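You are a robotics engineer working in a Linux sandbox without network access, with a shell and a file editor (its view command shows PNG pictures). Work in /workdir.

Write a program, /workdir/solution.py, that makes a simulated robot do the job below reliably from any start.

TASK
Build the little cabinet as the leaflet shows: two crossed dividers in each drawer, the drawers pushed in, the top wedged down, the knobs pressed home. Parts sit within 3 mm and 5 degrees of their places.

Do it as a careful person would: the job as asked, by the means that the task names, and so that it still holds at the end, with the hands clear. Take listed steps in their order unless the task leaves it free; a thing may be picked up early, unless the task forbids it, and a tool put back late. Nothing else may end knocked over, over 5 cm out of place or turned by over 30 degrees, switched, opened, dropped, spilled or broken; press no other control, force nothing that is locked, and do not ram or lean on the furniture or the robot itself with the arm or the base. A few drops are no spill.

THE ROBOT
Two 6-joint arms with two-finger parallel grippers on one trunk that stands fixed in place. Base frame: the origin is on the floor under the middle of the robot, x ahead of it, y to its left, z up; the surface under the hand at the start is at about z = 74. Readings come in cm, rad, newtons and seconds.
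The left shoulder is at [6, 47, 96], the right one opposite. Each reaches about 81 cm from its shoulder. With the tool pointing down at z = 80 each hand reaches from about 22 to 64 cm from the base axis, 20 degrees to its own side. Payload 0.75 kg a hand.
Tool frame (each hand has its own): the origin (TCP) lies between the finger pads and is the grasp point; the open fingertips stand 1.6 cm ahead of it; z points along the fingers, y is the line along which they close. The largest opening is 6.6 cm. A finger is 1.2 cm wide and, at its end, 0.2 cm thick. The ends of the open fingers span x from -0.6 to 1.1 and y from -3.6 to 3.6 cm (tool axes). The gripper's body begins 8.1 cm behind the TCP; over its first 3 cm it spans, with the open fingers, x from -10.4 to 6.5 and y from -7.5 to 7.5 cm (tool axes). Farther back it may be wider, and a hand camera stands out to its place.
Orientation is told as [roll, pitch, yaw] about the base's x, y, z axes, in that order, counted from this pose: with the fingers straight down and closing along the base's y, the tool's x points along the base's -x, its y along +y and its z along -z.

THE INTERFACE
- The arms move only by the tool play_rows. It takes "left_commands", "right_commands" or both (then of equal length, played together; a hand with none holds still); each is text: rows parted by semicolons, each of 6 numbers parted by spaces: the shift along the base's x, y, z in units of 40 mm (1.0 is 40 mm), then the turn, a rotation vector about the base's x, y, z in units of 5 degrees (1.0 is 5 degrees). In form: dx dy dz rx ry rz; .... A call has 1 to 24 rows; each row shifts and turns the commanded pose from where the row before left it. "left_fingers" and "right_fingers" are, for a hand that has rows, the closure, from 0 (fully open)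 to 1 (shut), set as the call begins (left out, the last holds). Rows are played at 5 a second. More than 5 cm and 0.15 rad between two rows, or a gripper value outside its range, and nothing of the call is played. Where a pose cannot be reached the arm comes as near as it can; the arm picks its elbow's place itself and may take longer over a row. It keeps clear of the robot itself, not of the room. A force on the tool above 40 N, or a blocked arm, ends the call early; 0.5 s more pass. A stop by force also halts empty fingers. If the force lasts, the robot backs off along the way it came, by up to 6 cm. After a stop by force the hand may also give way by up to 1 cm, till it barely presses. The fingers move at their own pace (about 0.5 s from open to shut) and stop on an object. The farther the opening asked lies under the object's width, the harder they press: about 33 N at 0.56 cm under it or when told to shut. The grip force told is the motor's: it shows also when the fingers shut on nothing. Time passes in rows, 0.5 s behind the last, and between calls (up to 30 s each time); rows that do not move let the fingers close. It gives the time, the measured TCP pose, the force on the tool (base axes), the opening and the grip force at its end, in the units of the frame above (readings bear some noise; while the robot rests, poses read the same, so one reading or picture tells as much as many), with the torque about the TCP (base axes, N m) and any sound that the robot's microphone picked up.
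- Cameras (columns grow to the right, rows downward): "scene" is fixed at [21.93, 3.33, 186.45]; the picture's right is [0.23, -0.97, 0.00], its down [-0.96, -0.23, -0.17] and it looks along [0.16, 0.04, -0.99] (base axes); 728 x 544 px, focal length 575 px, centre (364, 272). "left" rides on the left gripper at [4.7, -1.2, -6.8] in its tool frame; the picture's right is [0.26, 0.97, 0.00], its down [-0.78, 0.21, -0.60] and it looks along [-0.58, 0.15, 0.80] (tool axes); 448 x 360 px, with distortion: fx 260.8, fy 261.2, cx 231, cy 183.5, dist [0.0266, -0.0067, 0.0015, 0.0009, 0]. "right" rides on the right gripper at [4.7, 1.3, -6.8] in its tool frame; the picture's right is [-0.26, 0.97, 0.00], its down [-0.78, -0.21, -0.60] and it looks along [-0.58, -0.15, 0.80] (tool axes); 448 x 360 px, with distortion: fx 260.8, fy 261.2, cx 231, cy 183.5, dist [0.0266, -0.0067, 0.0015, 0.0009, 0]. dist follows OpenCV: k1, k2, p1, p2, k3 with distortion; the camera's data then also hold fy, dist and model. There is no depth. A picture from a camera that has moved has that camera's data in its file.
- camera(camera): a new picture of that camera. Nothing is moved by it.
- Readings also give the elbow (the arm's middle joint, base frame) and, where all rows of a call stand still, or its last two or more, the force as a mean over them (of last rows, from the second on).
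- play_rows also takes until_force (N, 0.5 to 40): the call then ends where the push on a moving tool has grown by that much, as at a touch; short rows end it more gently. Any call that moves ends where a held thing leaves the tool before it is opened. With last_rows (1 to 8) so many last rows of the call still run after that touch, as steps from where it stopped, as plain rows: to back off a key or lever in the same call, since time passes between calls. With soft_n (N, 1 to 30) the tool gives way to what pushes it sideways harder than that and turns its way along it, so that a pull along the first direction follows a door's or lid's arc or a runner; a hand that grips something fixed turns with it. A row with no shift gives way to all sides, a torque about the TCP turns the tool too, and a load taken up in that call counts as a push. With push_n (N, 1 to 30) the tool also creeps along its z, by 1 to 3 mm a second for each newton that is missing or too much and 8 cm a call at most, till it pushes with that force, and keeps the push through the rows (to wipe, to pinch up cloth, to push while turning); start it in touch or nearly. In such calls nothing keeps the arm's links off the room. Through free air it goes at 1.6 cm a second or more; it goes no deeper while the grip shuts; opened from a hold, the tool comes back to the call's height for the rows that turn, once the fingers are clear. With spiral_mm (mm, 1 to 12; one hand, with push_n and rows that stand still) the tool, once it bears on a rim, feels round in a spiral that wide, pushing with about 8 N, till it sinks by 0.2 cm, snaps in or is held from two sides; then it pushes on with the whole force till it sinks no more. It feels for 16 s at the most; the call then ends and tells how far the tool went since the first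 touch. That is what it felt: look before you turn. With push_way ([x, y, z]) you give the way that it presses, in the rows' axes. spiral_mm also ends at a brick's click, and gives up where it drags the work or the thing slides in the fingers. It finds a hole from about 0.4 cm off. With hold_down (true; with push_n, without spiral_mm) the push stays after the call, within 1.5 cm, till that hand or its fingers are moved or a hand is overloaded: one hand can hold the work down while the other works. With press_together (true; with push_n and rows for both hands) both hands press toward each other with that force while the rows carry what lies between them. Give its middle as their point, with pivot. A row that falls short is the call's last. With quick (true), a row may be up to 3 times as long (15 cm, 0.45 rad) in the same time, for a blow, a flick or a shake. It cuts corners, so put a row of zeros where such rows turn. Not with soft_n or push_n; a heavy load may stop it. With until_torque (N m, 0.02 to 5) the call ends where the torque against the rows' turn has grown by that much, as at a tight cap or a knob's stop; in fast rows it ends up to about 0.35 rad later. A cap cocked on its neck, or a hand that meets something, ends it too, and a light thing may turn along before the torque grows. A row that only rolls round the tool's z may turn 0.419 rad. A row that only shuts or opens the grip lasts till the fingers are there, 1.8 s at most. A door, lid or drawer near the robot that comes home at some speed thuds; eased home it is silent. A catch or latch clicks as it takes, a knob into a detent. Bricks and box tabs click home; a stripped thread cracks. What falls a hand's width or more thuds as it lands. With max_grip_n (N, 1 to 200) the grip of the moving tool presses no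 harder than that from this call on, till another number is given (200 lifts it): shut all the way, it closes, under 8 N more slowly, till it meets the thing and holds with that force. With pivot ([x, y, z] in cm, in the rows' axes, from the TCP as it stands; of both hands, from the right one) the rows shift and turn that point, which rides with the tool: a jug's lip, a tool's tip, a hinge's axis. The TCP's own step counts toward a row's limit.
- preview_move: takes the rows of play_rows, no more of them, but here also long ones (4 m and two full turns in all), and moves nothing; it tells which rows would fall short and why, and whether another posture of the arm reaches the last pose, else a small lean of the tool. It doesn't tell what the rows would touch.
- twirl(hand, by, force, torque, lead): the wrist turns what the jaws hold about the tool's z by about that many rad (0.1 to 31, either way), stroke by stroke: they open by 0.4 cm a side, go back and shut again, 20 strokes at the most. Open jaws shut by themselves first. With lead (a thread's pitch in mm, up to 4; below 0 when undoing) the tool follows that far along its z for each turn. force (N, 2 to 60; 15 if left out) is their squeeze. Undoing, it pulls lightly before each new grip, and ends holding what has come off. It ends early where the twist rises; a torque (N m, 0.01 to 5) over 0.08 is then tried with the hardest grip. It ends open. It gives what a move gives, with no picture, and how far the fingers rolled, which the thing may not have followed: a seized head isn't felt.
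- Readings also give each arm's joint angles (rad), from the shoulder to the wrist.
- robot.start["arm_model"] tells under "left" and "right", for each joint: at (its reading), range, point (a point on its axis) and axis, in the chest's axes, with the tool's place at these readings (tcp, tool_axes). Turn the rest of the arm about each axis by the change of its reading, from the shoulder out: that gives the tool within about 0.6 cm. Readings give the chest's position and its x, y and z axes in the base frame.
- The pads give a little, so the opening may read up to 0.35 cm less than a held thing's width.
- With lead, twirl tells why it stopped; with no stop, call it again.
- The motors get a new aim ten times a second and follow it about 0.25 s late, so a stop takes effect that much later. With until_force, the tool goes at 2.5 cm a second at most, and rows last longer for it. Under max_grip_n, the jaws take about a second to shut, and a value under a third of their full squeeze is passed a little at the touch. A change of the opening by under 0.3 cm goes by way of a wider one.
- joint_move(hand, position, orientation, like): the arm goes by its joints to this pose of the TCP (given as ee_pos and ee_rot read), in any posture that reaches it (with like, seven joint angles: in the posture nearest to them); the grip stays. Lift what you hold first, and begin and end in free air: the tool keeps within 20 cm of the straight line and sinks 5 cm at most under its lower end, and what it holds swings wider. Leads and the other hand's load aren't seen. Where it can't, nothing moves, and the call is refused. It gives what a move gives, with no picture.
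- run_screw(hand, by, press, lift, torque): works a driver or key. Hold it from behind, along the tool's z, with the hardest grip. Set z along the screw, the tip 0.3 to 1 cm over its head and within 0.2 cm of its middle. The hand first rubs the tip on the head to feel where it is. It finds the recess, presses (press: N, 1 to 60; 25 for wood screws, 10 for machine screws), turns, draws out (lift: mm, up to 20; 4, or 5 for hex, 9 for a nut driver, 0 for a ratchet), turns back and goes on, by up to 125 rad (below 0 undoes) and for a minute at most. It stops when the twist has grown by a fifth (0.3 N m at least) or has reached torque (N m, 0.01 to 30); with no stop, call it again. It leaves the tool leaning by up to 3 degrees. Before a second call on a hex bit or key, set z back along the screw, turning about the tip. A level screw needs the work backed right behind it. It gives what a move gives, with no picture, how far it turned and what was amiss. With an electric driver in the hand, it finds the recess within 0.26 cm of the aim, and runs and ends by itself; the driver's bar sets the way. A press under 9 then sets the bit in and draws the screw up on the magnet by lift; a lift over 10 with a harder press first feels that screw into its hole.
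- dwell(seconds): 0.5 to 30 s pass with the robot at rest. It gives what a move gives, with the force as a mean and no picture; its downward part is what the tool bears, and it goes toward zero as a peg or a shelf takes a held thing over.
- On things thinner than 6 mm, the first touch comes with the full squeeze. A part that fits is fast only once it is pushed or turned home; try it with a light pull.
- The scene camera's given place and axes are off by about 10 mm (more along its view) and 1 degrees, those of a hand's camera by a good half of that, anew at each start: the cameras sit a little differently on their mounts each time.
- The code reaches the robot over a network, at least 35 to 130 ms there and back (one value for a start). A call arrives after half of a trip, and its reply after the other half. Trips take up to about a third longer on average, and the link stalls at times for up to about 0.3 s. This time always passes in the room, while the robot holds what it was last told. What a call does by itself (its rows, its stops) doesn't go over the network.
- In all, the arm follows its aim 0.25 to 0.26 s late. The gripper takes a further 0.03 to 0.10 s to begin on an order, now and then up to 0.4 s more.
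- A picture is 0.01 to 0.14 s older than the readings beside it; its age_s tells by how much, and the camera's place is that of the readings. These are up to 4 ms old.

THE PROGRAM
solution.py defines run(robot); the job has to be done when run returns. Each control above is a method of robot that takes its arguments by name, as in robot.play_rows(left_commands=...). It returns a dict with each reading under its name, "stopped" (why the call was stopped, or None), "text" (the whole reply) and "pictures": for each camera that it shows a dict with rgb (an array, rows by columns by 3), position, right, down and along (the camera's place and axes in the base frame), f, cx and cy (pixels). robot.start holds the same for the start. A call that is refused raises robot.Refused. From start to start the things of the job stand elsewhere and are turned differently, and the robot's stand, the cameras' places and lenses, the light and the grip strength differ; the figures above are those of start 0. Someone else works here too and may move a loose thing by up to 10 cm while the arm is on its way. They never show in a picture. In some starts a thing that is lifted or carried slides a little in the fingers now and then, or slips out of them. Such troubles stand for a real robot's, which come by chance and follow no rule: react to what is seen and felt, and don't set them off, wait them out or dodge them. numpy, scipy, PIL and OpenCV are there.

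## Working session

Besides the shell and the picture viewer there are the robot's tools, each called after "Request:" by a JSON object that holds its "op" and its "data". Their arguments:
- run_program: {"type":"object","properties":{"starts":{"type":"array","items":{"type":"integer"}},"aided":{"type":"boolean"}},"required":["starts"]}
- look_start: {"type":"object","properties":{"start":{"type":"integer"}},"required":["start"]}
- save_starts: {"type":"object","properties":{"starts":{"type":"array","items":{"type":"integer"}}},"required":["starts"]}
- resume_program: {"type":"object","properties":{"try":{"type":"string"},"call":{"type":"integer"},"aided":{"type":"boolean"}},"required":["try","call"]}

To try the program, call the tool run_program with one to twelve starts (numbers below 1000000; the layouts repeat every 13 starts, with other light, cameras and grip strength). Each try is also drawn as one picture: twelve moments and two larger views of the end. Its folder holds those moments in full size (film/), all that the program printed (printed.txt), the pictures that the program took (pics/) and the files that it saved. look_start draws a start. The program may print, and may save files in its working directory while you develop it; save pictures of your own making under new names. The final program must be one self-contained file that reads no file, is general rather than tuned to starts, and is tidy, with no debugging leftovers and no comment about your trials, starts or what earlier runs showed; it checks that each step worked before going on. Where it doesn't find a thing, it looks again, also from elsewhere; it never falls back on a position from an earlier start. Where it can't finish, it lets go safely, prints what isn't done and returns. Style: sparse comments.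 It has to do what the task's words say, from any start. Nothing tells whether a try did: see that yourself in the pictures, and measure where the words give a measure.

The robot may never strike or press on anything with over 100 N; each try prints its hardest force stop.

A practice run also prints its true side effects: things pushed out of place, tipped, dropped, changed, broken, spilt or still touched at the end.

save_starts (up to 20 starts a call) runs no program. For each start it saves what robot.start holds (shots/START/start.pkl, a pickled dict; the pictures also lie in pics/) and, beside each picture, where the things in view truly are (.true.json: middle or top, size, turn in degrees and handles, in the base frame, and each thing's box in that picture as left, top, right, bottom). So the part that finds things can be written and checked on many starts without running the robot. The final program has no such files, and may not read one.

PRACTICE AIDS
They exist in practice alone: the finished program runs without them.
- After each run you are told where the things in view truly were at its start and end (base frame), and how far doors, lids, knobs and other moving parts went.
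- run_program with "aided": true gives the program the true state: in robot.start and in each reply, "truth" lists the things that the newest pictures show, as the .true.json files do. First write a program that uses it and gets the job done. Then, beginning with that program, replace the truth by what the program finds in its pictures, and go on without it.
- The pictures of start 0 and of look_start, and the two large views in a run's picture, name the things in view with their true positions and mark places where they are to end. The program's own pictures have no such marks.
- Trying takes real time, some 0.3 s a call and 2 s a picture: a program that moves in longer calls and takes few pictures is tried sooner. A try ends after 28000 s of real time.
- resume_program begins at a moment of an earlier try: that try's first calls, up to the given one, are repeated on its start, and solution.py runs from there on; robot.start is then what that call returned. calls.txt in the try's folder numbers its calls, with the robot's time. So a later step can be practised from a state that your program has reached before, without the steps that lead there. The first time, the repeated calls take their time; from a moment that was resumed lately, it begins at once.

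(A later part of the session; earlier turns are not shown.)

```bash
cd /workdir && cat src/j_plan.py src/k_hands.py
```

```text
STAND_OFF, LIFT, HOVER, RACK_DEPTH = 5.0, 2.6, 2.5, 1.5
HALF_TURN = flat(0, 0, 0, math.pi)
TIP_CORNERS = FINGER_TIP + box_corners((-0.49, 0.49), (-0.18, 0.18), (0,))


class Grip:
    """A way to hold a part: the tool's pose in the part's axes, the width held, and what speaks against it."""

    def __init__(self, tip, across, ahead, width, spare, cost):
        R = np.column_stack([np.cross(across, ahead), across, ahead])
        self.T, self.width, self.cost = pose(tip - R @ FINGER_TIP, R), width, cost
        self.opening, self.parting = min(width + spare, OPEN), width + min(spare, 1.0)


def fan(middles, across, width, leans, beyond=1.0, spare=1.6, cost=0.0, down=-EZ, best=0):
    """Grips whose tips reach beyond each middle, leant about the line of closing by so many degrees."""
    return [Grip(middle + beyond * ahead, flip * across, ahead, width, spare, cost + ((lean - best) / 70) ** 2)
            for lean in (range(-leans, leans + 1, 10) if isinstance(leans, int) else leans)
            for ahead in [rot(across * lean * DEG) @ down] for middle in middles for flip in (1, -1)]


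def low_fan(x, across, width, leans, cost=0.0, best=0):
    """Grips on a low part, with the tips just above what it lies on."""
    return [grip for lean in leans for grip in fan([(x, 0, 0.25 + 0.49 * abs(math.sin(lean * DEG)))], across, width,
                                                   [lean], 0, cost=cost, best=best)]


def pushes(point, way):
    """Poses of the shut fingers whose foremost edge bears on a point along the way."""
    basis = rot(np.cross(-EZ, way) * QUARTER) if abs(way[2]) < 0.5 else np.eye(3)
    for heading, lean, roll in itertools.product(range(0, 360, 30), (15, 30, 45, 60), range(0, 360, 45)):
        R = basis @ tool_axes(heading * DEG, lean * DEG, roll * DEG)
        corners = TIP_CORNERS @ R.T
        foremost = corners[corners @ way > (corners @ way).max() - 0.03].mean(0)
        if R[2, 2] < -0.49:
            yield Grip(point - foremost + R @ FINGER_TIP, R[:, 1], R[:, 2], 0, 0, (lean / 50) ** 2)


class Kind:
    """How parts of one shape are handled: their mass, their grips, and the turns, each with its cost, that a grip allows."""

    def __init__(self, mass, grips, likes=((HALF_TURN, 0),)):
        self.mass, self.grips, self.likes = mass, grips, [(np.eye(4), 0), *likes]


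SIDE_GRIPS = fan([(0, 0, 14.9)], EX, 4.0, 70) + fan([(0, 0, 12.9)], EY, 1.2, 70, cost=3)
KINDS = {
    FOOT: Kind(0.31, fan([(0, y, -0.5) for y in (-8.83, 8.83)], EY, 1.93, 40, 0.8, 0.65)),
    SIDES[1]: Kind(0.11, SIDE_GRIPS, ()),
    SIDES[-1]: Kind(0.11, SIDE_GRIPS, ()),
    BACK: Kind(0.065, [grip for y in (0, -1.5, 1.5, -3, 3) for grip in fan([(0, y, 12.1)], EX, 0.6, 70, cost=0.1 * y * y)]),
    TOP: Kind(0.19, fan([(0, 0, 3.3)], EX, 1.6, 50, 1.2)),
    DRAWER: Kind(0.17, fan([(-4.05, y, 2.6) for y in (-1.9, 1.9)], EX, 1.6, 50), ()),
    LONG_DIVIDER: Kind(0.012, fan([(0, y, 2.4) for y in (-1.5, 1.5)], EX, 0.6, 50)),
    SHORT_DIVIDER: Kind(0.008, fan([(0, y, 2.4) for y in (-1.8, 1.8)], EX, 0.6, 50)),
    WEDGE: Kind(0.005, low_fan(-1.5, EY, 1.2, range(-45, 1, 9), best=-25) + low_fan(-1.5, EY, 1.2, range(9, 46, 9), 1)
                + low_fan(0, EY, 1.2, range(-45, 46, 9), 2) + low_fan(0, EX, 4.6, range(-45, 46, 9), 2.5),
                [(moved(np.eye(4), turn=EZ * skew * DEG, about=(-1, 0, 0)), abs(skew) / 10) for skew in (-24, -12, 12, 24)]),
    KNOB: Kind(0.005, [grip for roll in range(-90, 91, 15) for grip in fan(
        [(-1.35, 0, 0)], rot(EX * roll * DEG) @ EY, 2.2, (15, 25, 35, 45), 0.55, down=EX, best=25)],
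        [(pose(R=rot(EX * roll * DEG)), 0) for roll in range(15, 360, 15)]),
}


class Seat(Frame):
    """Where a part belongs. In its own axes: its leading points, its way in, and the offset at which it enters best."""

    def __init__(self, local, parent=None, depth=0.0, leads=((0, 0, 0),), way=-EZ, entry=(0, 0, 0), shorts=(0.0,)):
        super().__init__(local, parent)
        self.depth, self.shorts, self.own_way, self.entry = depth, shorts, way, vec(*entry)
        self.leads = np.array(leads, float)
        self.lead = self.leads.mean(0)

    @property
    def way(self):
        return self.T[:3, :3] @ self.own_way

    def short_by(self, distance, beside=0):
        return self.T @ pose(beside - distance * self.own_way)


class Plan:
    def __init__(self, cost, arm, grip, like=None, short=0.0):
        self.cost, self.arm, self.grip, self.like, self.short = cost, arm, grip, like, short


class Planner(Survey):
    """Chooses the hand and the grip with which a part can be both taken and placed."""

    def room(self, arm, qs, gap, skip=()):
        """The cost of how near the hand comes to things; infinite if it would touch."""
        least = self.clearance(arm, qs, gap, skip=skip, alone=True).min()
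        return math.inf if least < 0.12 else 2 * math.exp(-least / 0.25)

    def room_at(self, arm, thing, T, qs, gap):
        """The same, with the thing standing at another pose."""
        local, parent = thing.local, thing.parent
        thing.put(T)
        cost = self.room(arm, qs, gap)
        thing.local, thing.parent = local, parent
        return cost

    def placings(self, thing, seat, arms):
        """Plans that bring the thing to its seat, or as little short of it as the hand has room for."""
        found = []
        for arm, grip in itertools.product(arms, KINDS[thing.shape].grips):
            hover = seat.short_by(seat.depth + HOVER) @ grip.T
            if hover[2, 2] > -0.15 or arm.solve(hover) is None:
                continue
            options = []
            for short in seat.shorts:
                T = seat.short_by(short) @ grip.T
                qs = arm.reach(T, backed(T, 4), hover)
                if qs and all(option.cost > grip.cost + strain(qs) + 0.3 * short for option in options):
                    cost = grip.cost + strain(qs) + 0.3 * short + max(0, -T[2, 0]) + self.room_at(
                        arm, thing, seat.short_by(short, seat.entry), qs[:2], grip.parting)
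                    if cost < math.inf:
                        options.append(Plan(cost + self.room(arm, qs[2:], grip.width, [thing]), arm, grip, None, short))
            found += sorted(options, key=lambda option: option.cost)[:1]
        return [placing for placing in found if placing.cost < math.inf]

    def plan(self, thing, placings, start=None):
        """The best of the placings for which the thing can also be taken from its start; None if there is none."""
        start, options = thing.T if start is None else start, []
        for placing, (like, extra) in itertools.product(placings, KINDS[thing.shape].likes):
            T = start @ like @ placing.grip.T
            qs = T[2, 2] < -0.15 and placing.arm.reach(T, backed(T, STAND_OFF), moved(T, LIFT * EZ))
            if qs:
                cost = placing.cost + extra + strain(qs) + 0.03 * abs(qs[0][5]) + 0.3 * (1 + T[2, 2])
                options.append((Plan(cost, placing.arm, placing.grip, like, placing.short), qs))
        best = Plan(math.inf, None, None)
        for plan, qs in sorted(options, key=lambda option: option[0].cost)[:400]:
            if plan.cost < best.cost:
                plan.cost += self.room_at(plan.arm, thing, start, qs[:2], plan.grip.opening)
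                best = min(best, plan, key=lambda option: option.cost)
        return best if best.arm else None

    def plan_push(self, thing, seat, point, arms):
        """The hand and its pose for pushing the thing home from where it stands; None if there is none."""
        options = []
        for arm, grip in itertools.product(arms, list(pushes(point, seat.own_way))):
            first = thing.T @ pose(-1.5 * seat.own_way) @ grip.T
            qs = arm.reach(seat.short_by(0.4) @ grip.T, first, seat.short_by(-0.5) @ grip.T)
            if qs:
                options.append((Plan(grip.cost + strain(qs) + 0.01 * rows_between(arm.q, qs[1]), arm, grip), qs))
        best = Plan(math.inf, None, None)
        for plan, qs in sorted(options, key=lambda option: option[0].cost)[:200]:
            if plan.cost < best.cost:
                plan.cost += self.room_at(plan.arm, thing, seat.T, qs[:1], 0) + self.room(plan.arm, qs[1:2], 0)
                best = min(best, plan, key=lambda option: option.cost)
        return best if best.arm else None

    def gaps_at(self, shape, poses, things):
        """The least distance of a shape from the things, at each pose."""
        points = shape.skin(1.2)
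        cloud = np.array([apply(T, points) for T in poses])
        return least_gap(cloud, np.zeros(len(points)), things, False)

    def on_the_table(self, shape, T):
        cells = np.round(cells_of(apply(T, shape.middle + 1.1 * (shape.corners - shape.middle)))).astype(int)
        return bool(np.all((cells >= 0) & (cells < self.table.shape)) and self.table[tuple(cells.T)].all())

    def free_places(self, thing, rest, near, count=400):
        """Poses on the table, about a point and the nearest first, at which the thing would have room."""
        offsets = self.rng.normal(0, 12, (count, 2))
        poses = [flat(*(near + offset), 0, self.rng.uniform(-math.pi, math.pi)) @ rest
                 for offset in offsets[np.argsort(np.linalg.norm(offsets, axis=1))]]
        gaps = self.gaps_at(thing.shape, poses, self.obstacles([thing]))
        return [T for T, gap in zip(poses, gaps) if gap > 2 and self.on_the_table(thing.shape, T)]

    def plan_relay(self, thing, placings):
        """A place on the table from which the thing can be taken to its seat, and the plan that puts it there."""
        if thing.parent is not None:
            return None
        found, rest = [], RESTS[thing.shape][0] if thing.shape in RESTS else resting(thing.shape)
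        for T in self.free_places(thing, rest, vec(33, 0))[:120]:
            onward = len(found) < 4 and self.plan(thing, placings, T)
            plan = onward and self.plan(thing, self.placings(thing, Seat(T), self.arms))
            if plan:
                found.append((onward.cost + plan.cost, T, plan))
        return min(found, key=lambda entry: entry[0])[1:] if found else None
class Hands(Planner):
    """Takes parts, feels them into their seats and lets them go."""

    def unsure(self, thing, shift, turn):
        """Allows that the thing has moved, in the ways that are open to it."""
        if self.holder(thing):
            tip = inv(thing.local) @ pose(FINGER_TIP - EZ)
            covariance = spread_about(tip, (shift, 0.1 * shift, shift), (0.2 * turn, turn, 0.2 * turn))
        elif thing.parent is None:
            covariance = lying(thing.T, shift, turn)
        else:
            covariance = spread(0.5 * shift, 0.5 * turn)
        self.belief.loosen(thing, covariance)

    def confirm(self, things, *arms):
        """Looks, and widens the search till those of the things that should be in view are found."""
        places = [middle_of(thing) for thing in things]
        matches = self.look(*arms)
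        if self.astray(matches, 0.3):
            self.check_scene()
            matches = self.learn(self.views)
        for widening in ((0.4, 0.08), (1.2, 0.25), None):
            lost = [thing for thing in things if matches.get(thing, 1) < 0.5]
            if not lost:
                break
            if widening is None:
                raise Trouble(f"the {lost[0].name} is not where it was")
            for thing in lost:
                self.unsure(thing, *widening)
            matches = self.learn(self.views)
        for thing, place in zip(things, places):
            if thing.parent is None and norm(middle_of(thing) - place) > 1.5:
                raise Trouble(f"the {thing.name} has been moved")

    def holds(self, arm):
        return -0.45 < arm.gap - arm.plan.grip.width < 0.3

    def check_hold(self, arm):
        if not self.holds(arm):
            raise Trouble(f"the {arm.held.name} is not held")

    def find_in_hand(self, arm):
        """Looks at the held thing, which may have slid in the fingers; tells how far it is from the planned grip."""
        self.check_hold(arm)
        thing, start, results = arm.held, arm.held.local, []
        self.views = [self.view(arm)]
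        down = arm.tool.T[2, :3] * (-1, 0, -1)
        for drop, turn in itertools.product((0, 0.6, 1.2, 1.8), (0, -0.17, 0.17)):
            thing.local = moved(start, drop * down, turn * EY, FINGER_TIP)
            prior = spread_about(inv(thing.local) @ pose(FINGER_TIP), (0.25, 0.04, 0.25), (0.015, 0.06, 0.015))
            fit = Fit(self.views, [thing], self.things, [thing], prior, 4).search(1, 500)
            results.append((fit.score * (0.85 if drop or turn else 1), fit.overall(), thing.local, prior))
        _, match, local, prior = max(results, key=lambda result: result[0])
        thing.local = local if match > 0.5 else start
        if match <= 0.5:
            raise Trouble(f"the {thing.name} is not to be seen in the hand")
        self.belief.loosen(thing, prior / 4)
        self.learn(self.views)
        off = thing.local @ arm.plan.grip.T
        return max(norm(apply(off, FINGER_TIP) - FINGER_TIP), 4 * norm(rotvec(off[:3, :3])))

    def grasp(self, thing, plan):
        arm, grip = plan.arm, plan.grip

        def target():
            return thing.T @ plan.like @ grip.T
        self.travel(arm, arm.solve(backed(target(), STAND_OFF)), grip.opening)
        for _ in range(3):
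            self.unsure(thing, 0.06, 0.01)
            self.confirm([thing], arm)
            if norm(backed(target(), STAND_OFF)[:3, 3] - arm.tool.place) < 0.8:
                break
            self.slide(arm, backed(target(), STAND_OFF))
        self.follow(arm, self.line(arm, backed(target(), STAND_OFF), backed(target(), 1), 1.0)
                    + self.line(arm, backed(target(), 1), target(), 0.5))
        self.settle(arm, target(), 0.13)
        self.rest(arm, 0, 3)
        slip = inv(arm.tool.T) @ target() @ pose(FINGER_TIP)
        thing.put(arm.tool.T @ pose(slip[:3, 3] * (1, 0, 1), rot(EY * rotvec(slip[:3, :3])[1]))
                  @ inv(grip.T @ pose(FINGER_TIP)), arm.tool)
        self.belief.reset(thing, spread_about(grip.T @ pose(FINGER_TIP), (0.1, 0.05, 0.1), (0.015, 0.02, 0.015)))
        arm.held, arm.plan = thing, plan
        self.check_hold(arm)

    def pick(self, thing, plan):
        """Takes the thing and lifts it clear; if it slides in the fingers or out of them, takes it anew."""
        arm, parent = plan.arm, thing.parent
        for tries_left in (3, 2, 1, 0):
            self.grasp(thing, plan)
            start, arm.load = thing.T, KINDS[thing.shape].mass
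            arm.home = Seat(start) if parent is None else Seat(inv(parent.T) @ start, parent, RACK_DEPTH, [thing.shape.low * EZ])
            self.slide(arm, moved(arm.tool.T, LIFT * EZ), 0.6)
            if self.holds(arm) or not tries_left:
                if self.find_in_hand(arm) < 0.6 or not tries_left:
                    return
                self.slide(arm, moved(self.carrying(arm, start), 0.1 * EZ), 0.4)
            self.release(arm, parent, start)
            plan.like = np.eye(4)
            self.belief.reset(thing, spread((0.2, 0.2, 0.05), (0.02, 0.02, 0.05)))

    def release(self, arm, parent, T=None):
        thing, arm.load = arm.held, 0.0
        self.rest(arm, rows=1)
        thing.put(thing.T if T is None else T, parent)
        self.rest(arm, arm.plan.grip.parting, 1)
        arm.held = None
        self.slide(arm, backed(arm.tool.T, 4), 0.8)

    def carrying(self, arm, T):
        """The tool's pose that brings the held thing to a pose."""
        return T @ inv(arm.held.local)

    def lag(self, arm, seat):
        """How far the held thing's hindmost leading point is short of its seat, and how far the thing is beside its way."""
        off = apply(inv(seat.T) @ arm.held.T, seat.leads) - seat.leads
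        along = off @ seat.own_way
        return -along.min(), off.mean(0) - along.mean() * seat.own_way

    def approach(self, arm, seat, watched=False):
        """Carries the held thing to just before its seat and lines it up by sight."""
        self.travel(arm, arm.solve(self.carrying(arm, seat.short_by(seat.depth + HOVER, seat.entry))))
        self.unsure(seat.root, 0.05, 0.005)
        self.find_in_hand(arm)
        self.slide(arm, self.carrying(arm, seat.short_by(seat.depth + 1, seat.entry)), 0.6)
        self.confirm([arm.held, seat.parent], arm)
        if watched:
            point = apply(seat.short_by(seat.depth), seat.lead)
            own = unit(point - arm.camera.place)
            if self.observe(self.other(arm), [arm.held, seat.parent], point, liking=lambda along: -2 * abs(along @ own)):
                self.confirm([arm.held, seat.parent], self.other(arm))
                return self.arms
        return [arm]

    def review(self, arm, seat, eyes):
        """Looks after a touch, which may have turned the held thing in the fingers or shifted the work."""
        self.check_hold(arm)
        self.unsure(arm.held, 0.06, 0.05)
        self.unsure(seat.root, 0.05, 0.005)
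        self.confirm([arm.held], *eyes)

    def peck(self, arm, seat, eyes, play=0.07, tries=8):
        """Dips the held thing toward its seat, each time where a hit is likeliest, till it enters."""
        errors = self.rng.standard_t(3, (300, 3)) * 0.04 * (1 - np.abs(seat.own_way))
        odds, offset = np.ones(len(errors)), np.zeros(3)
        kinship = np.exp(-np.sum((errors[:, None] - errors) ** 2, 2) / (2 * play ** 2))

        def aim(short):
            return self.carrying(arm, seat.short_by(short, seat.entry + offset))
        for _ in range(tries):
            self.slide(arm, aim(seat.depth + 0.4), 0.5)
            self.settle(arm, aim(seat.depth + 0.4), 0.09, apply(arm.held.local, seat.lead), 2)
            self.follow(arm, self.line(arm, aim(seat.depth + 0.4), aim(seat.depth - 0.7), 0.35))
            self.review(arm, seat, eyes)
            short, beside = self.lag(arm, seat)
            if short < seat.depth - 0.3:
                return
            odds *= 1 - 0.6 * np.all(np.abs(beside - seat.entry - errors) < play, 1)
            offset = errors[np.argmax(kinship @ odds)]
            self.slide(arm, moved(arm.tool.T, -0.6 * seat.way), 0.5)
        raise Trouble(f"the {arm.held.name} does not enter")

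    def drive(self, arm, seat, eyes, short=0.0, force=3.0):
        """Pushes the entered thing on along its way in stages, and rocks it where it sticks."""
        left, beside = self.lag(arm, seat)
        offset, stage, stalls = beside.clip(-0.1, 0.1) * (seat.entry == 0) + 0.5 * seat.entry, 1.2, 0

        def aim(distance):
            return self.carrying(arm, seat.short_by(max(distance, short - 0.15), offset))
        while left > short + (0.25 if stalls > 2 else 0.12):
            if stalls > 4:
                raise Trouble(f"the {arm.held.name} sticks")
            if stalls:
                point = apply(arm.held.T, seat.lead)
                self.follow(arm, [arm.joints(moved(aim(left - 0.15 * k), self.rng.normal(0, 0.08, 3),
                                                   self.rng.normal(0, 0.01, 3), point)) for k in range(6)],
                            force=seat.way * force * stalls / 2)
            else:
                self.slide(arm, aim(left - stage), 0.5)
            wanted = min(left - short, 0.75 if stalls else stage)
            self.check_hold(arm)
            if stalls or left - self.lag(arm, seat)[0] < wanted - 0.3:
                self.review(arm, seat, eyes)
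            before, left = left, self.lag(arm, seat)[0]
            stalls = 0 if before - left > max(0.6 * wanted, 0.2) else stalls + 1
            stage = 1.2 if stalls else 2.0

    def push(self, thing, seat, point, force=3.0, arms=None):
        """Pushes the thing home with the shut fingers."""
        plan = self.plan_push(thing, seat, vec(*point), arms or self.arms)
        if plan is None:
            raise Trouble(f"no hand reaches the {thing.name} to push it")
        arm = plan.arm

        def before(distance):
            return thing.T @ pose(-distance * seat.own_way) @ plan.grip.T
        self.travel(arm, arm.solve(before(1.5)), 0)
        self.confirm([thing], arm)
        self.slide(arm, before(0.5), 0.5)
        self.settle(arm, before(0.5), 0.12)
        home = seat.short_by(-0.2) @ plan.grip.T
        self.slide(arm, home, 0.4, force=seat.way * 1.5)
        self.follow(arm, [arm.joints(home)] * 4, force=seat.way * force)
        left = -apply(inv(seat.T) @ arm.tool.T @ inv(plan.grip.T), point) @ seat.own_way + point @ seat.own_way
        thing.put(seat.short_by(max(left, 0)), seat.parent)
        self.belief.reset(thing, spread(0.05 + 0.15 * np.abs(seat.own_way), 0.01))
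        self.unsure(seat.root, 0.15, 0.01)
        self.slide(arm, seat.short_by(3) @ plan.grip.T, 0.8)
        self.confirm([thing], arm)

    def insert(self, arm, seat, short=0.0, watched=False):
        """Brings the held thing into a seat and lets it go."""
        thing, eyes = arm.held, self.approach(arm, seat, watched)
        try:
            self.peck(arm, seat, eyes)
            self.drive(arm, seat, eyes, short)
        except Trouble:
            if self.holds(arm):
                self.slide(arm, moved(arm.tool.T, (self.lag(arm, seat)[0] - seat.depth - 1) * seat.way), 0.5)
            raise
        self.release(arm, seat.parent, seat.short_by(short * (seat.way[2] > -0.5)))
        self.belief.reset(thing, spread_about(pose(seat.lead), 0.12, 0.015))
        self.confirm([thing], arm)

    def lay_down(self, arm, T):
        """Sets the held thing on the table."""
        thing, seat = arm.held, Seat(T)
        self.travel(arm, arm.solve(self.carrying(arm, seat.short_by(HOVER))))
        self.find_in_hand(arm)
        self.slide(arm, self.carrying(arm, seat.short_by(0.4)), 0.5)
        self.settle(arm, self.carrying(arm, seat.short_by(0.4)), 0.2)
        self.slide(arm, self.carrying(arm, seat.short_by(-0.2)), 0.25)
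        self.release(arm, None, moved(seat.T, (thing.place - seat.place) * (1, 1, 0)))
        self.belief.reset(thing, lying(thing.T, 0.3, 0.05, 0.02, 0.002))
        self.confirm([thing], arm)

    def put_back(self, arm):
        if arm.home.parent is None:
            self.lay_down(arm, arm.home.T)
        else:
            self.insert(arm, arm.home)

    def holder(self, thing):
        return next((arm for arm in self.arms if arm.held is thing), None)

    def mount(self, thing, seat, watched=False):
        """Takes a part to its seat, by way of another place if it must."""
        if not self.holder(thing):
            placings = self.placings(thing, seat, self.arms)
            plan = self.plan(thing, placings)
            relay = plan is None and self.plan_relay(thing, placings)
            if relay:
                self.pick(thing, relay[1])
                self.lay_down(relay[1].arm, relay[0])
                plan = self.plan(thing, placings)
            if plan is None:
                raise Trouble(f"no grip brings the {thing.name} to its place")
            self.pick(thing, plan)
        arm = self.holder(thing)
        self.insert(arm, seat, arm.plan.short, watched)

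    def lose(self, arm):
        """Notes that the held thing has slipped out."""
        thing, arm.held, arm.load = arm.held, None, 0.0
        if thing.shape in RESTS:
            self.things.remove(thing)
        else:
            thing.put(flat(*middle_of(thing)[:2], 0, yaw_of(thing.T)) @ resting(thing.shape))
            self.belief.reset(thing, lying(thing.T, 1, 0.2, 0.02, 0.002))

    def recover(self, afresh):
        """Gets a clear view after a trouble; to begin afresh, the hands put back what they hold."""
        for arm in self.arms:
            if arm.held and not self.holds(arm):
                self.lose(arm)
            if arm.held and afresh:
                self.put_back(arm)
        for arm in self.arms:
            if not arm.held:
                self.park(arm)
        if not self.check_scene():
            for arm in self.arms:
                self.park(arm)

    def attempt(self, step, *arguments):
        """Does a step; after a trouble it looks again and tries anew."""
        for count in range(6):
            try:
                if count:
                    self.recover(count % 2 == 0)
                self.check_scene()
                return step(*arguments)
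            except Trouble as trouble:
                last = trouble
        raise last
```

```bash
cd /workdir && cat src/l_job.py src/d_parts.py src/c_shape.py
```

```text
BUILDING_ROOM = Shape([((-7, 8), (-10.1, 10.1), (-2.2, 17)), ((-18, 0), (-7.5, 7.5), (-0.6, 13))])


def side_seat(foot, sign):
    return Seat(pose((0, sign * SIDE_Y, 0)), foot, TENON_DEPTH, box_corners((-3, 3), (0,), (-TENON_DEPTH,)))


def back_seat(foot):
    return Seat(pose((GROOVE_X, 0, 0)), foot, SIDE_HEIGHT, (7 * EY, -7 * EY), shorts=(0.0, 0.7, 1.4, 2.1, 2.8))


def divider_seat(drawer, shape):
    return Seat(flat(CROSSING_X, 0, DRAWER_FLOOR, QUARTER * (shape is SHORT_DIVIDER)), drawer, DRAWER_HEIGHT - DRAWER_FLOOR,
                (shape.low * EY, shape.high * EY))


def drawer_seat(foot, level):
    return Seat(pose((-0.55, 0, RUNNER_TOPS[level])), foot, 9.9, box_corners((DRAWER_HALF,), (-6.5, 6.5), (1.8,)), EX,
                (0, 0, 0.25 if level == 2 else 0.1), (0.0, 2.0, 3.0, 3.7, 4.3, 5.0))


def top_seat(foot):
    return Seat(pose((0, 0, SIDE_HEIGHT)), foot, TENON_TOP - SIDE_HEIGHT, (SIDE_Y * EY, -SIDE_Y * EY))


def wedge_seat(foot, sign):
    return Seat(flat(0, sign * SIDE_Y, SIDE_HEIGHT + TOP_THICKNESS, -sign * QUARTER), foot, 2.9, [(2.3, 0, 0.4)], EX,
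                (0, 0, 0.15), (0.8, 1.2))


def knob_seat(drawer):
    return Seat(pose((-DRAWER_HALF, 0, HOLE_HEIGHT)), drawer, PEG_LENGTH, [PEG_LENGTH * EX], EX)


class Job(Hands):
    """The leaflet's steps."""

    def begin(self):
        self.find_mounts()
        for arm in self.arms:
            self.place_joints(arm, PARKED[arm.side])
        view = self.view()
        self.find_large_parts(view)
        self.map_table(view)
        self.find_arm_errors()
        self.look(None)
        self.map_table(self.views[0])
        self.note_small_parts(self.views[0])

    def sites(self, things):
        """Poses of the foot at which there is room to build, the handiest first."""
        places = [vec(x, y, yaw * DEG) for x in np.arange(36, 53, 1.0) for y in np.arange(-6, 15, 1.0)
                  for yaw in range(-20, 21, 10)]
        poses = [flat(x, y, TABLE + FOOT_HEIGHT, yaw) for x, y, yaw in places]
        gaps = self.gaps_at(BUILDING_ROOM, poses, things)
        costs = [((x - 42) / 6) ** 2 + ((y - 1) / 5) ** 2 + ((yaw - 0.05) / 0.25) ** 2 + 4 * math.exp(-max(gap, 0) / 0.8)
                 for (x, y, yaw), gap in zip(places, gaps)]
        return [poses[k] for k in np.argsort(costs) if gaps[k] > 0.3]

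    def set_foot(self):
        foot = self.the(FOOT)
        for site in self.sites(self.obstacles([foot]))[:12]:
            plan = self.plan(foot, self.placings(foot, Seat(site), self.arms))
            if plan:
                self.pick(foot, plan)
                return self.lay_down(plan.arm, site)
        raise Trouble("the foot cannot be moved to a place with room to build")

    def set_side(self, sign):
        self.mount(self.the(SIDES[sign]), side_seat(self.the(FOOT), sign), watched=True)

    def set_back(self):
        self.mount(self.the(BACK), back_seat(self.the(FOOT)), watched=True)

    def set_divider(self, drawer, shape):
        divider = next(thing for thing in self.all_of(shape) if thing.root.shape is not DRAWER)
        self.mount(divider, divider_seat(drawer, shape))

    def set_drawer(self, drawer, level):
        seat = drawer_seat(self.the(FOOT), level)
        if drawer.parent is None or self.holder(drawer):
            self.mount(drawer, seat, watched=True)
        if norm(drawer.place - seat.place) > 0.2:
            self.push(drawer, seat, vec(-DRAWER_HALF, 0, 2.95))

    def set_top(self):
        self.mount(self.the(TOP), top_seat(self.the(FOOT)), watched=True)

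    def small_part(self, shape):
        """A wedge or a knob that lies on the table."""
        for _ in range(8):
            loose = [thing for thing in self.all_of(shape) if thing.parent is None]
            if loose:
                return loose[0]
            if not self.spots:
                break
            self.identify(min(self.spots, key=lambda spot: spot.shape is not shape))
        raise Trouble(f"no {NAMES[shape]} is to be seen")

    def set_wedge(self, sign):
        wedge, seat = self.small_part(WEDGE), wedge_seat(self.the(FOOT), sign)
        self.mount(wedge, seat, watched=True)
        self.push(wedge, seat, vec(-2.3, 0, 0.65))

    def set_knob(self, drawer):
        self.mount(self.small_part(KNOB), knob_seat(drawer), watched=True)
# The kit. Every part's axes are those of the finished cabinet: x from front to back, y to the left, z up.

TABLE = 74.0
FOOT_HEIGHT, SIDE_Y, SIDE_HEIGHT, TENON_DEPTH, TENON_TOP = 2.2, 7.2, 13.0, 1.5, 16.6
RUNNER_TOPS = (0.0, 4.6, 9.2)
GROOVE_X = 4.7
TOP_THICKNESS = 1.2
PEG_LENGTH, HOLE_HEIGHT = 0.92, 1.9
DRAWER_HALF, DRAWER_HEIGHT, DRAWER_FLOOR, CROSSING_X = 4.85, 3.6, 0.55, 0.35


def mirrored(xs, ys, zs):
    return [(xs, ys, zs), (xs, (-ys[1], -ys[0]), zs)]


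def peg_hole(middle, u, v, count=16):
    turn = np.arange(count + 1) * 2 * math.pi / count
    rim, out = middle + 0.47 * (np.outer(np.cos(turn), u) + np.outer(np.sin(turn), v)), np.cross(u, v)
    return [(a, b, out, out, True) for a, b in zip(rim, rim[1:])]


def side_shape(sign):
    """The left (+1) or right (-1) side, about the middle of the shoulder that stands on the foot."""
    def inward(a, b):
        return -sign * a, -sign * b
    board = (-0.6, 0.6)
    return Shape([((-5.6, 5.6), board, (0, SIDE_HEIGHT)), ((-3, 3), board, (-TENON_DEPTH, 0)),
                  ((-2, 2), board, (0, TENON_TOP))]
                 + [((-5.4, 4.3), inward(0.6, 1.3), (z - 0.8, z)) for z in RUNNER_TOPS[1:]],
                 [((4.32, 5.06), inward(0.1, 1), (-1, 14)), ((-0.67, 0.67), (-1, 1), (14.1, 15.38))])


def drawer_shape():
    inside = (DRAWER_FLOOR, 4)
    return Shape([((-DRAWER_HALF, DRAWER_HALF), (-6.5, 6.5), (0, DRAWER_HEIGHT))],
                 [((-3.25, 3.95), (-5.6, 5.6), inside), ((-0.02, 0.72), (-5.9, 5.9), inside),
                  ((-3.55, 4.25), (-0.37, 0.37), inside)],
                 lines=peg_hole(vec(-DRAWER_HALF, 0, HOLE_HEIGHT), EZ, EY))


def finger_shape(sign):
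    """One finger, about the place of its tip when the jaws are shut."""
    def at(x, y, z):
        return vec(x, sign * (y + 0.102 * (1.47 - z) + 0.016 * (x - 0.3)), z)
    inner = vec(0, -sign, -0.05)
    lines = [(at(-0.144, 0, 1.47), at(0.837, 0, 1.47), inner, inner, True),
             (at(-0.144, 0, 1.47), at(-2.253, 0, -4.5), inner, inner, True),
             (at(0.216, 0, -0.312), at(-1.1, 0, -4), inner, inner, True),
             (at(0.216, 0, -0.312), at(0.921, 0, -4), inner, inner, True),
             (at(0.834, 0.178, 1.47), at(1.54, 1.3, -2), EX, EX, True)]
    tip = [at(x, y, 1.47) for x in (-0.144, 0.837) for y in (0, 0.178)]
    waist = [at(x, y, -2.4) for x in (-1.51, 1.62) for y in (0, 1.42)]
    root = [at(x, y, -7.6) for x in (-3.3, 2.3) for y in (0, 2.3)]
    return Shape(lines=lines, pieces=[tip + waist, waist + root])


FOOT = Shape([((-6.1, 6.1), (-9.8, 9.8), (-FOOT_HEIGHT, 0))], mirrored((-3.07, 3.07), (6.53, 7.87), (-1.7, 1)))
SIDES = {sign: side_shape(sign) for sign in (1, -1)}
BACK = Shape([((-0.3, 0.3), (-7, 7), (0, 12.9))])
TOP = Shape([((-6.1, 6.1), (-9.8, 9.8), (0, TOP_THICKNESS)), ((-0.8, 0.8), (-3.6, 3.6), (0, 4))],
            mirrored((-2.09, 2.09), (6.52, 7.88), (-1, 2)) + [((-1, 1), (-2.4, 2.4), (TOP_THICKNESS, 2.8))])
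DRAWER = drawer_shape()
LONG_DIVIDER = Shape([((-0.3, 0.3), (-5.83, 5.83), (0, 3))], [((-1, 1), (-0.37, 0.37), (1.45, 4))])
SHORT_DIVIDER = Shape([((-0.3, 0.3), (-3.83, 3.83), (0, 3))], [((-1, 1), (-0.37, 0.37), (-1, 1.55))])
PANEL_RACK = Shape([((-8, 8), (-8, 8), (0, 2.2))])
DIVIDER_RACK = Shape([((-13, 13), (-6.75, 6.75), (0, 1.6))])
KNOB_BLOCK = Shape([((-6.5, 6.5), (-2, 2), (0, 1.6))],
                   lines=[line for x in (-4.5, 0, 4.5) for line in peg_hole(vec(x, 0, 1.6), EX, EY)])
WEDGE = convex_shape([(x, y, z) for x, z in ((-2.3, 0), (-2.3, 1.29), (2.17, 0.85), (2.3, 0.72), (2.3, 0))
                      for y in (-0.6, 0.6)])
KNOB = turned_shape([(-1.85, 0), (-1.85, 1.1), (-0.85, 1.1), (-0.85, 0.45), (-0.42, 0.45), (-0.15, 0.74), (0, 0.74),
                     (0, 0.385), (PEG_LENGTH, 0.385), (PEG_LENGTH, 0)])
FINGERS = {sign: finger_shape(sign) for sign in (1, -1)}
PALM = Shape(pieces=[box_corners((-3.3, 1.9), (-7.5, 7.5), (-10.5, -7.6)), box_corners((-3.6, 1.6), (-3, 3), (-22, -10)),
                     box_corners((-10.4, -3), (-2.4, 2.4), (-15.5, -8.1)), box_corners((1.9, 6.5), (-2.6, 2.6), (-10, -6.4))])
LIMB = Shape([((-3, 3), (-3.5, 3.5), (-2, 32))])
STAND = Shape([((-20, 18), (-70, 70), (60, 83.5)), ((-30, -14), (-70, 70), (60, 150))]
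              + mirrored((-4, 16.5), (36.5, 57.5), (60, 86)) + mirrored((-1, 13), (40, 54), (60, 100)))


def resting(shape, turn=(0, 0, 0)):
    """The pose in which a shape, so turned, rests on the table with its middle over the origin."""
    R = rot(turn)
    return pose(-(R @ shape.middle) * (1, 1, 0) + EZ * (TABLE - (shape.corners @ R[2]).min()), R)
def box_corners(xs, ys, zs):
    return np.array(list(itertools.product(xs, ys, zs)), float)


class Shape:
    """A rigid part: the edges that a camera can see, and the convex pieces that it fills."""

    def __init__(self, solids=(), cuts=(), lines=(), pieces=()):
        self.edges, self.pieces = list(lines), [np.array(p, float) for p in pieces]
        if len(solids):
            self._carve(np.array(solids, float).reshape(-1, 3, 2), np.array(cuts, float).reshape(-1, 3, 2))
        self.ends = np.array([e[:2] for e in self.edges], float).reshape(-1, 2, 3)
        self.normals = np.array([e[2:4] for e in self.edges], float).reshape(-1, 2, 3)
        self.convex = np.array([e[4] for e in self.edges], bool)
        self.smooth = np.array([len(e) > 5 for e in self.edges], bool)
        faces = [np.unique(np.round(ConvexHull(p).equations, 5), axis=0) for p in self.pieces]
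        most = max(len(f) for f in faces)
        self.faces = np.array([np.resize(f, (most, 4)) for f in faces])
        self.corners = np.concatenate(self.pieces)
        self.low, self.high = self.corners.min(0), self.corners.max(0)
        self.middle, self.radius = (self.low + self.high) / 2, norm(self.high - self.low) / 2
        self._skins = {}

    def _carve(self, solids, cuts):
        solids, cuts = np.sort(solids, 2), np.sort(cuts, 2)
        planes = [np.unique(np.round(np.concatenate([solids, cuts])[:, a], 6)) for a in range(3)]
        mid = np.stack(np.meshgrid(*[(p[1:] + p[:-1]) / 2 for p in planes], indexing="ij"), -1)
        full = np.zeros(mid.shape[:3], bool)
        for boxes, state in ((solids, True), (cuts, False)):
            for box in boxes:
                full[np.all((mid > box[:, 0]) & (mid < box[:, 1]), -1)] = state
        for a, b, c in ((0, 1, 2), (1, 2, 0), (2, 0, 1)):
            grid = np.pad(full.transpose(a, b, c), ((0, 0), (1, 1), (1, 1)))
            for j, k in itertools.product(range(len(planes[b])), range(len(planes[c]))):
                around = [tuple(cells.ravel()) for cells in grid[:, j:j + 2, k:k + 2]]
                first = 0
                for cells, run in itertools.groupby(around):
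                    last = first + len(list(run))
                    if sum(cells) in (1, 3):
                        convex = sum(cells) == 1
                        odd = cells.index(convex)
                        ends = np.zeros((2, 3))
                        ends[:, a], ends[:, b], ends[:, c] = planes[a][[first, last]], planes[b][j], planes[c][k]
                        out = 1 if convex else -1
                        self.edges.append((*ends, np.eye(3)[b] * out * (1 - 2 * (odd // 2)),
                                           np.eye(3)[c] * out * (1 - 2 * (odd % 2)), convex))
                    first = last
        left = full.copy()
        while left.any():
            low = np.argwhere(left)[0]
            high = low + 1
            for a in range(3):
                while high[a] < full.shape[a]:
                    high[a] += 1
                    if not full[tuple(map(slice, low, high))].all():
                        high[a] -= 1
                        break
            left[tuple(map(slice, low, high))] = False
            self.pieces.append(box_corners(*[(planes[a][low[a]], planes[a][high[a]]) for a in range(3)]))

    def samples(self, eye, step):
        """Points and directions along the edges that face the eye, about `step` rad apart as seen from it."""
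        facing = np.einsum("eij,ej->ei", self.normals, eye - self.ends[:, 0]) > 0
        shown = np.where(self.convex, facing.any(1), facing.all(1)) & ~(self.smooth & facing.all(1))
        a, b = self.ends[shown, 0], self.ends[shown, 1]
        ra, rb = np.linalg.norm(a - eye, axis=1), np.linalg.norm(b - eye, axis=1)
        angle = np.arccos(np.clip(np.sum((a - eye) * (b - eye), 1) / (ra * rb), -1, 1))
        total = np.floor(np.cumsum(angle / step) + 0.5).astype(int)
        count = np.diff(total, prepend=0)
        which = np.repeat(np.arange(len(a)), count)
        share = (np.arange(len(which)) - (total - count)[which] + 0.5) / count[which]
        share = share * ra[which] / (share * ra[which] + (1 - share) * rb[which])
        way = (b - a)[which]
        outline = (facing[shown, 0] != facing[shown, 1])[which]
        return a[which] + way * share[:, None], way / np.linalg.norm(way, axis=1, keepdims=True), outline

    def hides(self, eye, points, margin=-0.006):
        """Which points lie behind or within the shape, grown by the margin."""
        ray = points - eye
        length = np.linalg.norm(ray, axis=1)
        ahead = np.clip(ray @ (self.middle - eye) / length, 0, length)
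        near = np.linalg.norm(eye + ray * (ahead / length)[:, None] - self.middle, axis=1) < self.radius + 1
        hidden = np.zeros(len(points), bool)
        if near.any():
            outside = (self.faces[..., :3] @ eye + self.faces[..., 3] - margin)[..., None]
            rate = self.faces[..., :3] @ ray[near].T
            cross = -outside / np.where(np.abs(rate) < 1e-9, 1e-9, rate)
            enter = np.where(rate <= -1e-9, cross, -np.inf).max(1)
            leave = np.where(rate > -1e-9, cross, np.inf).min(1)
            hidden[near] = np.any((enter < leave) & (leave > 0) & (enter < 1 - 0.04 / length[near]), 0)
        return hidden

    def distance(self, points):
        """A lower bound of each point's distance; negative within."""
        return (self.faces[..., :3] @ points.T + self.faces[..., 3:]).max(1).min(0)

    def skin(self, step):
        """Points spread over the surface."""
        if step not in self._skins:
            points = []
            for piece in self.pieces:
                for a, b, c in piece[ConvexHull(piece).simplices]:
                    n = max(1, math.ceil(1.5 * max(norm(a - b), norm(b - c), norm(a - c)) / step))
                    i, j = np.nonzero(np.add.outer(np.arange(n + 1), np.arange(n + 1)) <= n)
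                    points.append((np.outer(i, a) + np.outer(j, b) + np.outer(n - i - j, c)) / n)
            points = np.concatenate([self.corners] + points)
            points = points[self.distance(points) > -0.01]
            cells = np.unique(np.round(points / step), axis=0, return_index=True)[1]
            self._skins[step] = np.concatenate([self.corners[ConvexHull(self.corners).vertices], points[cells]])
        return self._skins[step]


def convex_shape(points):
    points = np.array(points, float)
    hull = ConvexHull(points)
    lines = [(*points[np.delete(corners, k)], hull.equations[face, :3], hull.equations[other, :3], True)
             for face, corners in enumerate(hull.simplices) for k, other in enumerate(hull.neighbors[face])
             if other > face and hull.equations[face, :3] @ hull.equations[other, :3] < 0.9999]
    return Shape(lines=lines, pieces=[points])


def turned_shape(profile, count=20):
    """A body turned about x, seen by its outline, from the (x, radius) corners of its profile as x rises."""
    turns = np.arange(count + 1) * 2 * math.pi / count
    rims, facets = ([vec(0, math.cos(t), math.sin(t)) for t in turns + lag] for lag in (0, math.pi / count))
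    steps = np.diff(profile, axis=0)
    slopes = steps / np.linalg.norm(steps, axis=1, keepdims=True)

    def at(i, k):
        return EX * profile[i][0] + rims[k] * profile[i][1]

    def normal(i, k):
        return facets[k % count] * slopes[i][0] - EX * slopes[i][1]
    lines, pieces = [], []
    for i in range(1, len(profile) - 1):
        if slopes[i - 1][0] * slopes[i][1] < slopes[i - 1][1] * slopes[i][0]:
            lines += [(at(i, k), at(i, k + 1), normal(i - 1, k), normal(i, k), True, True) for k in range(count)]
    for i in np.nonzero(steps[:, 0] > 0)[0]:
        lines += [(at(i, k), at(i + 1, k), normal(i, k - 1), normal(i, k), True, True) for k in range(count)]
        pieces.append([at(j, k) for j in (i, i + 1) for k in range(count)])
    return Shape(lines=lines, pieces=pieces)
```

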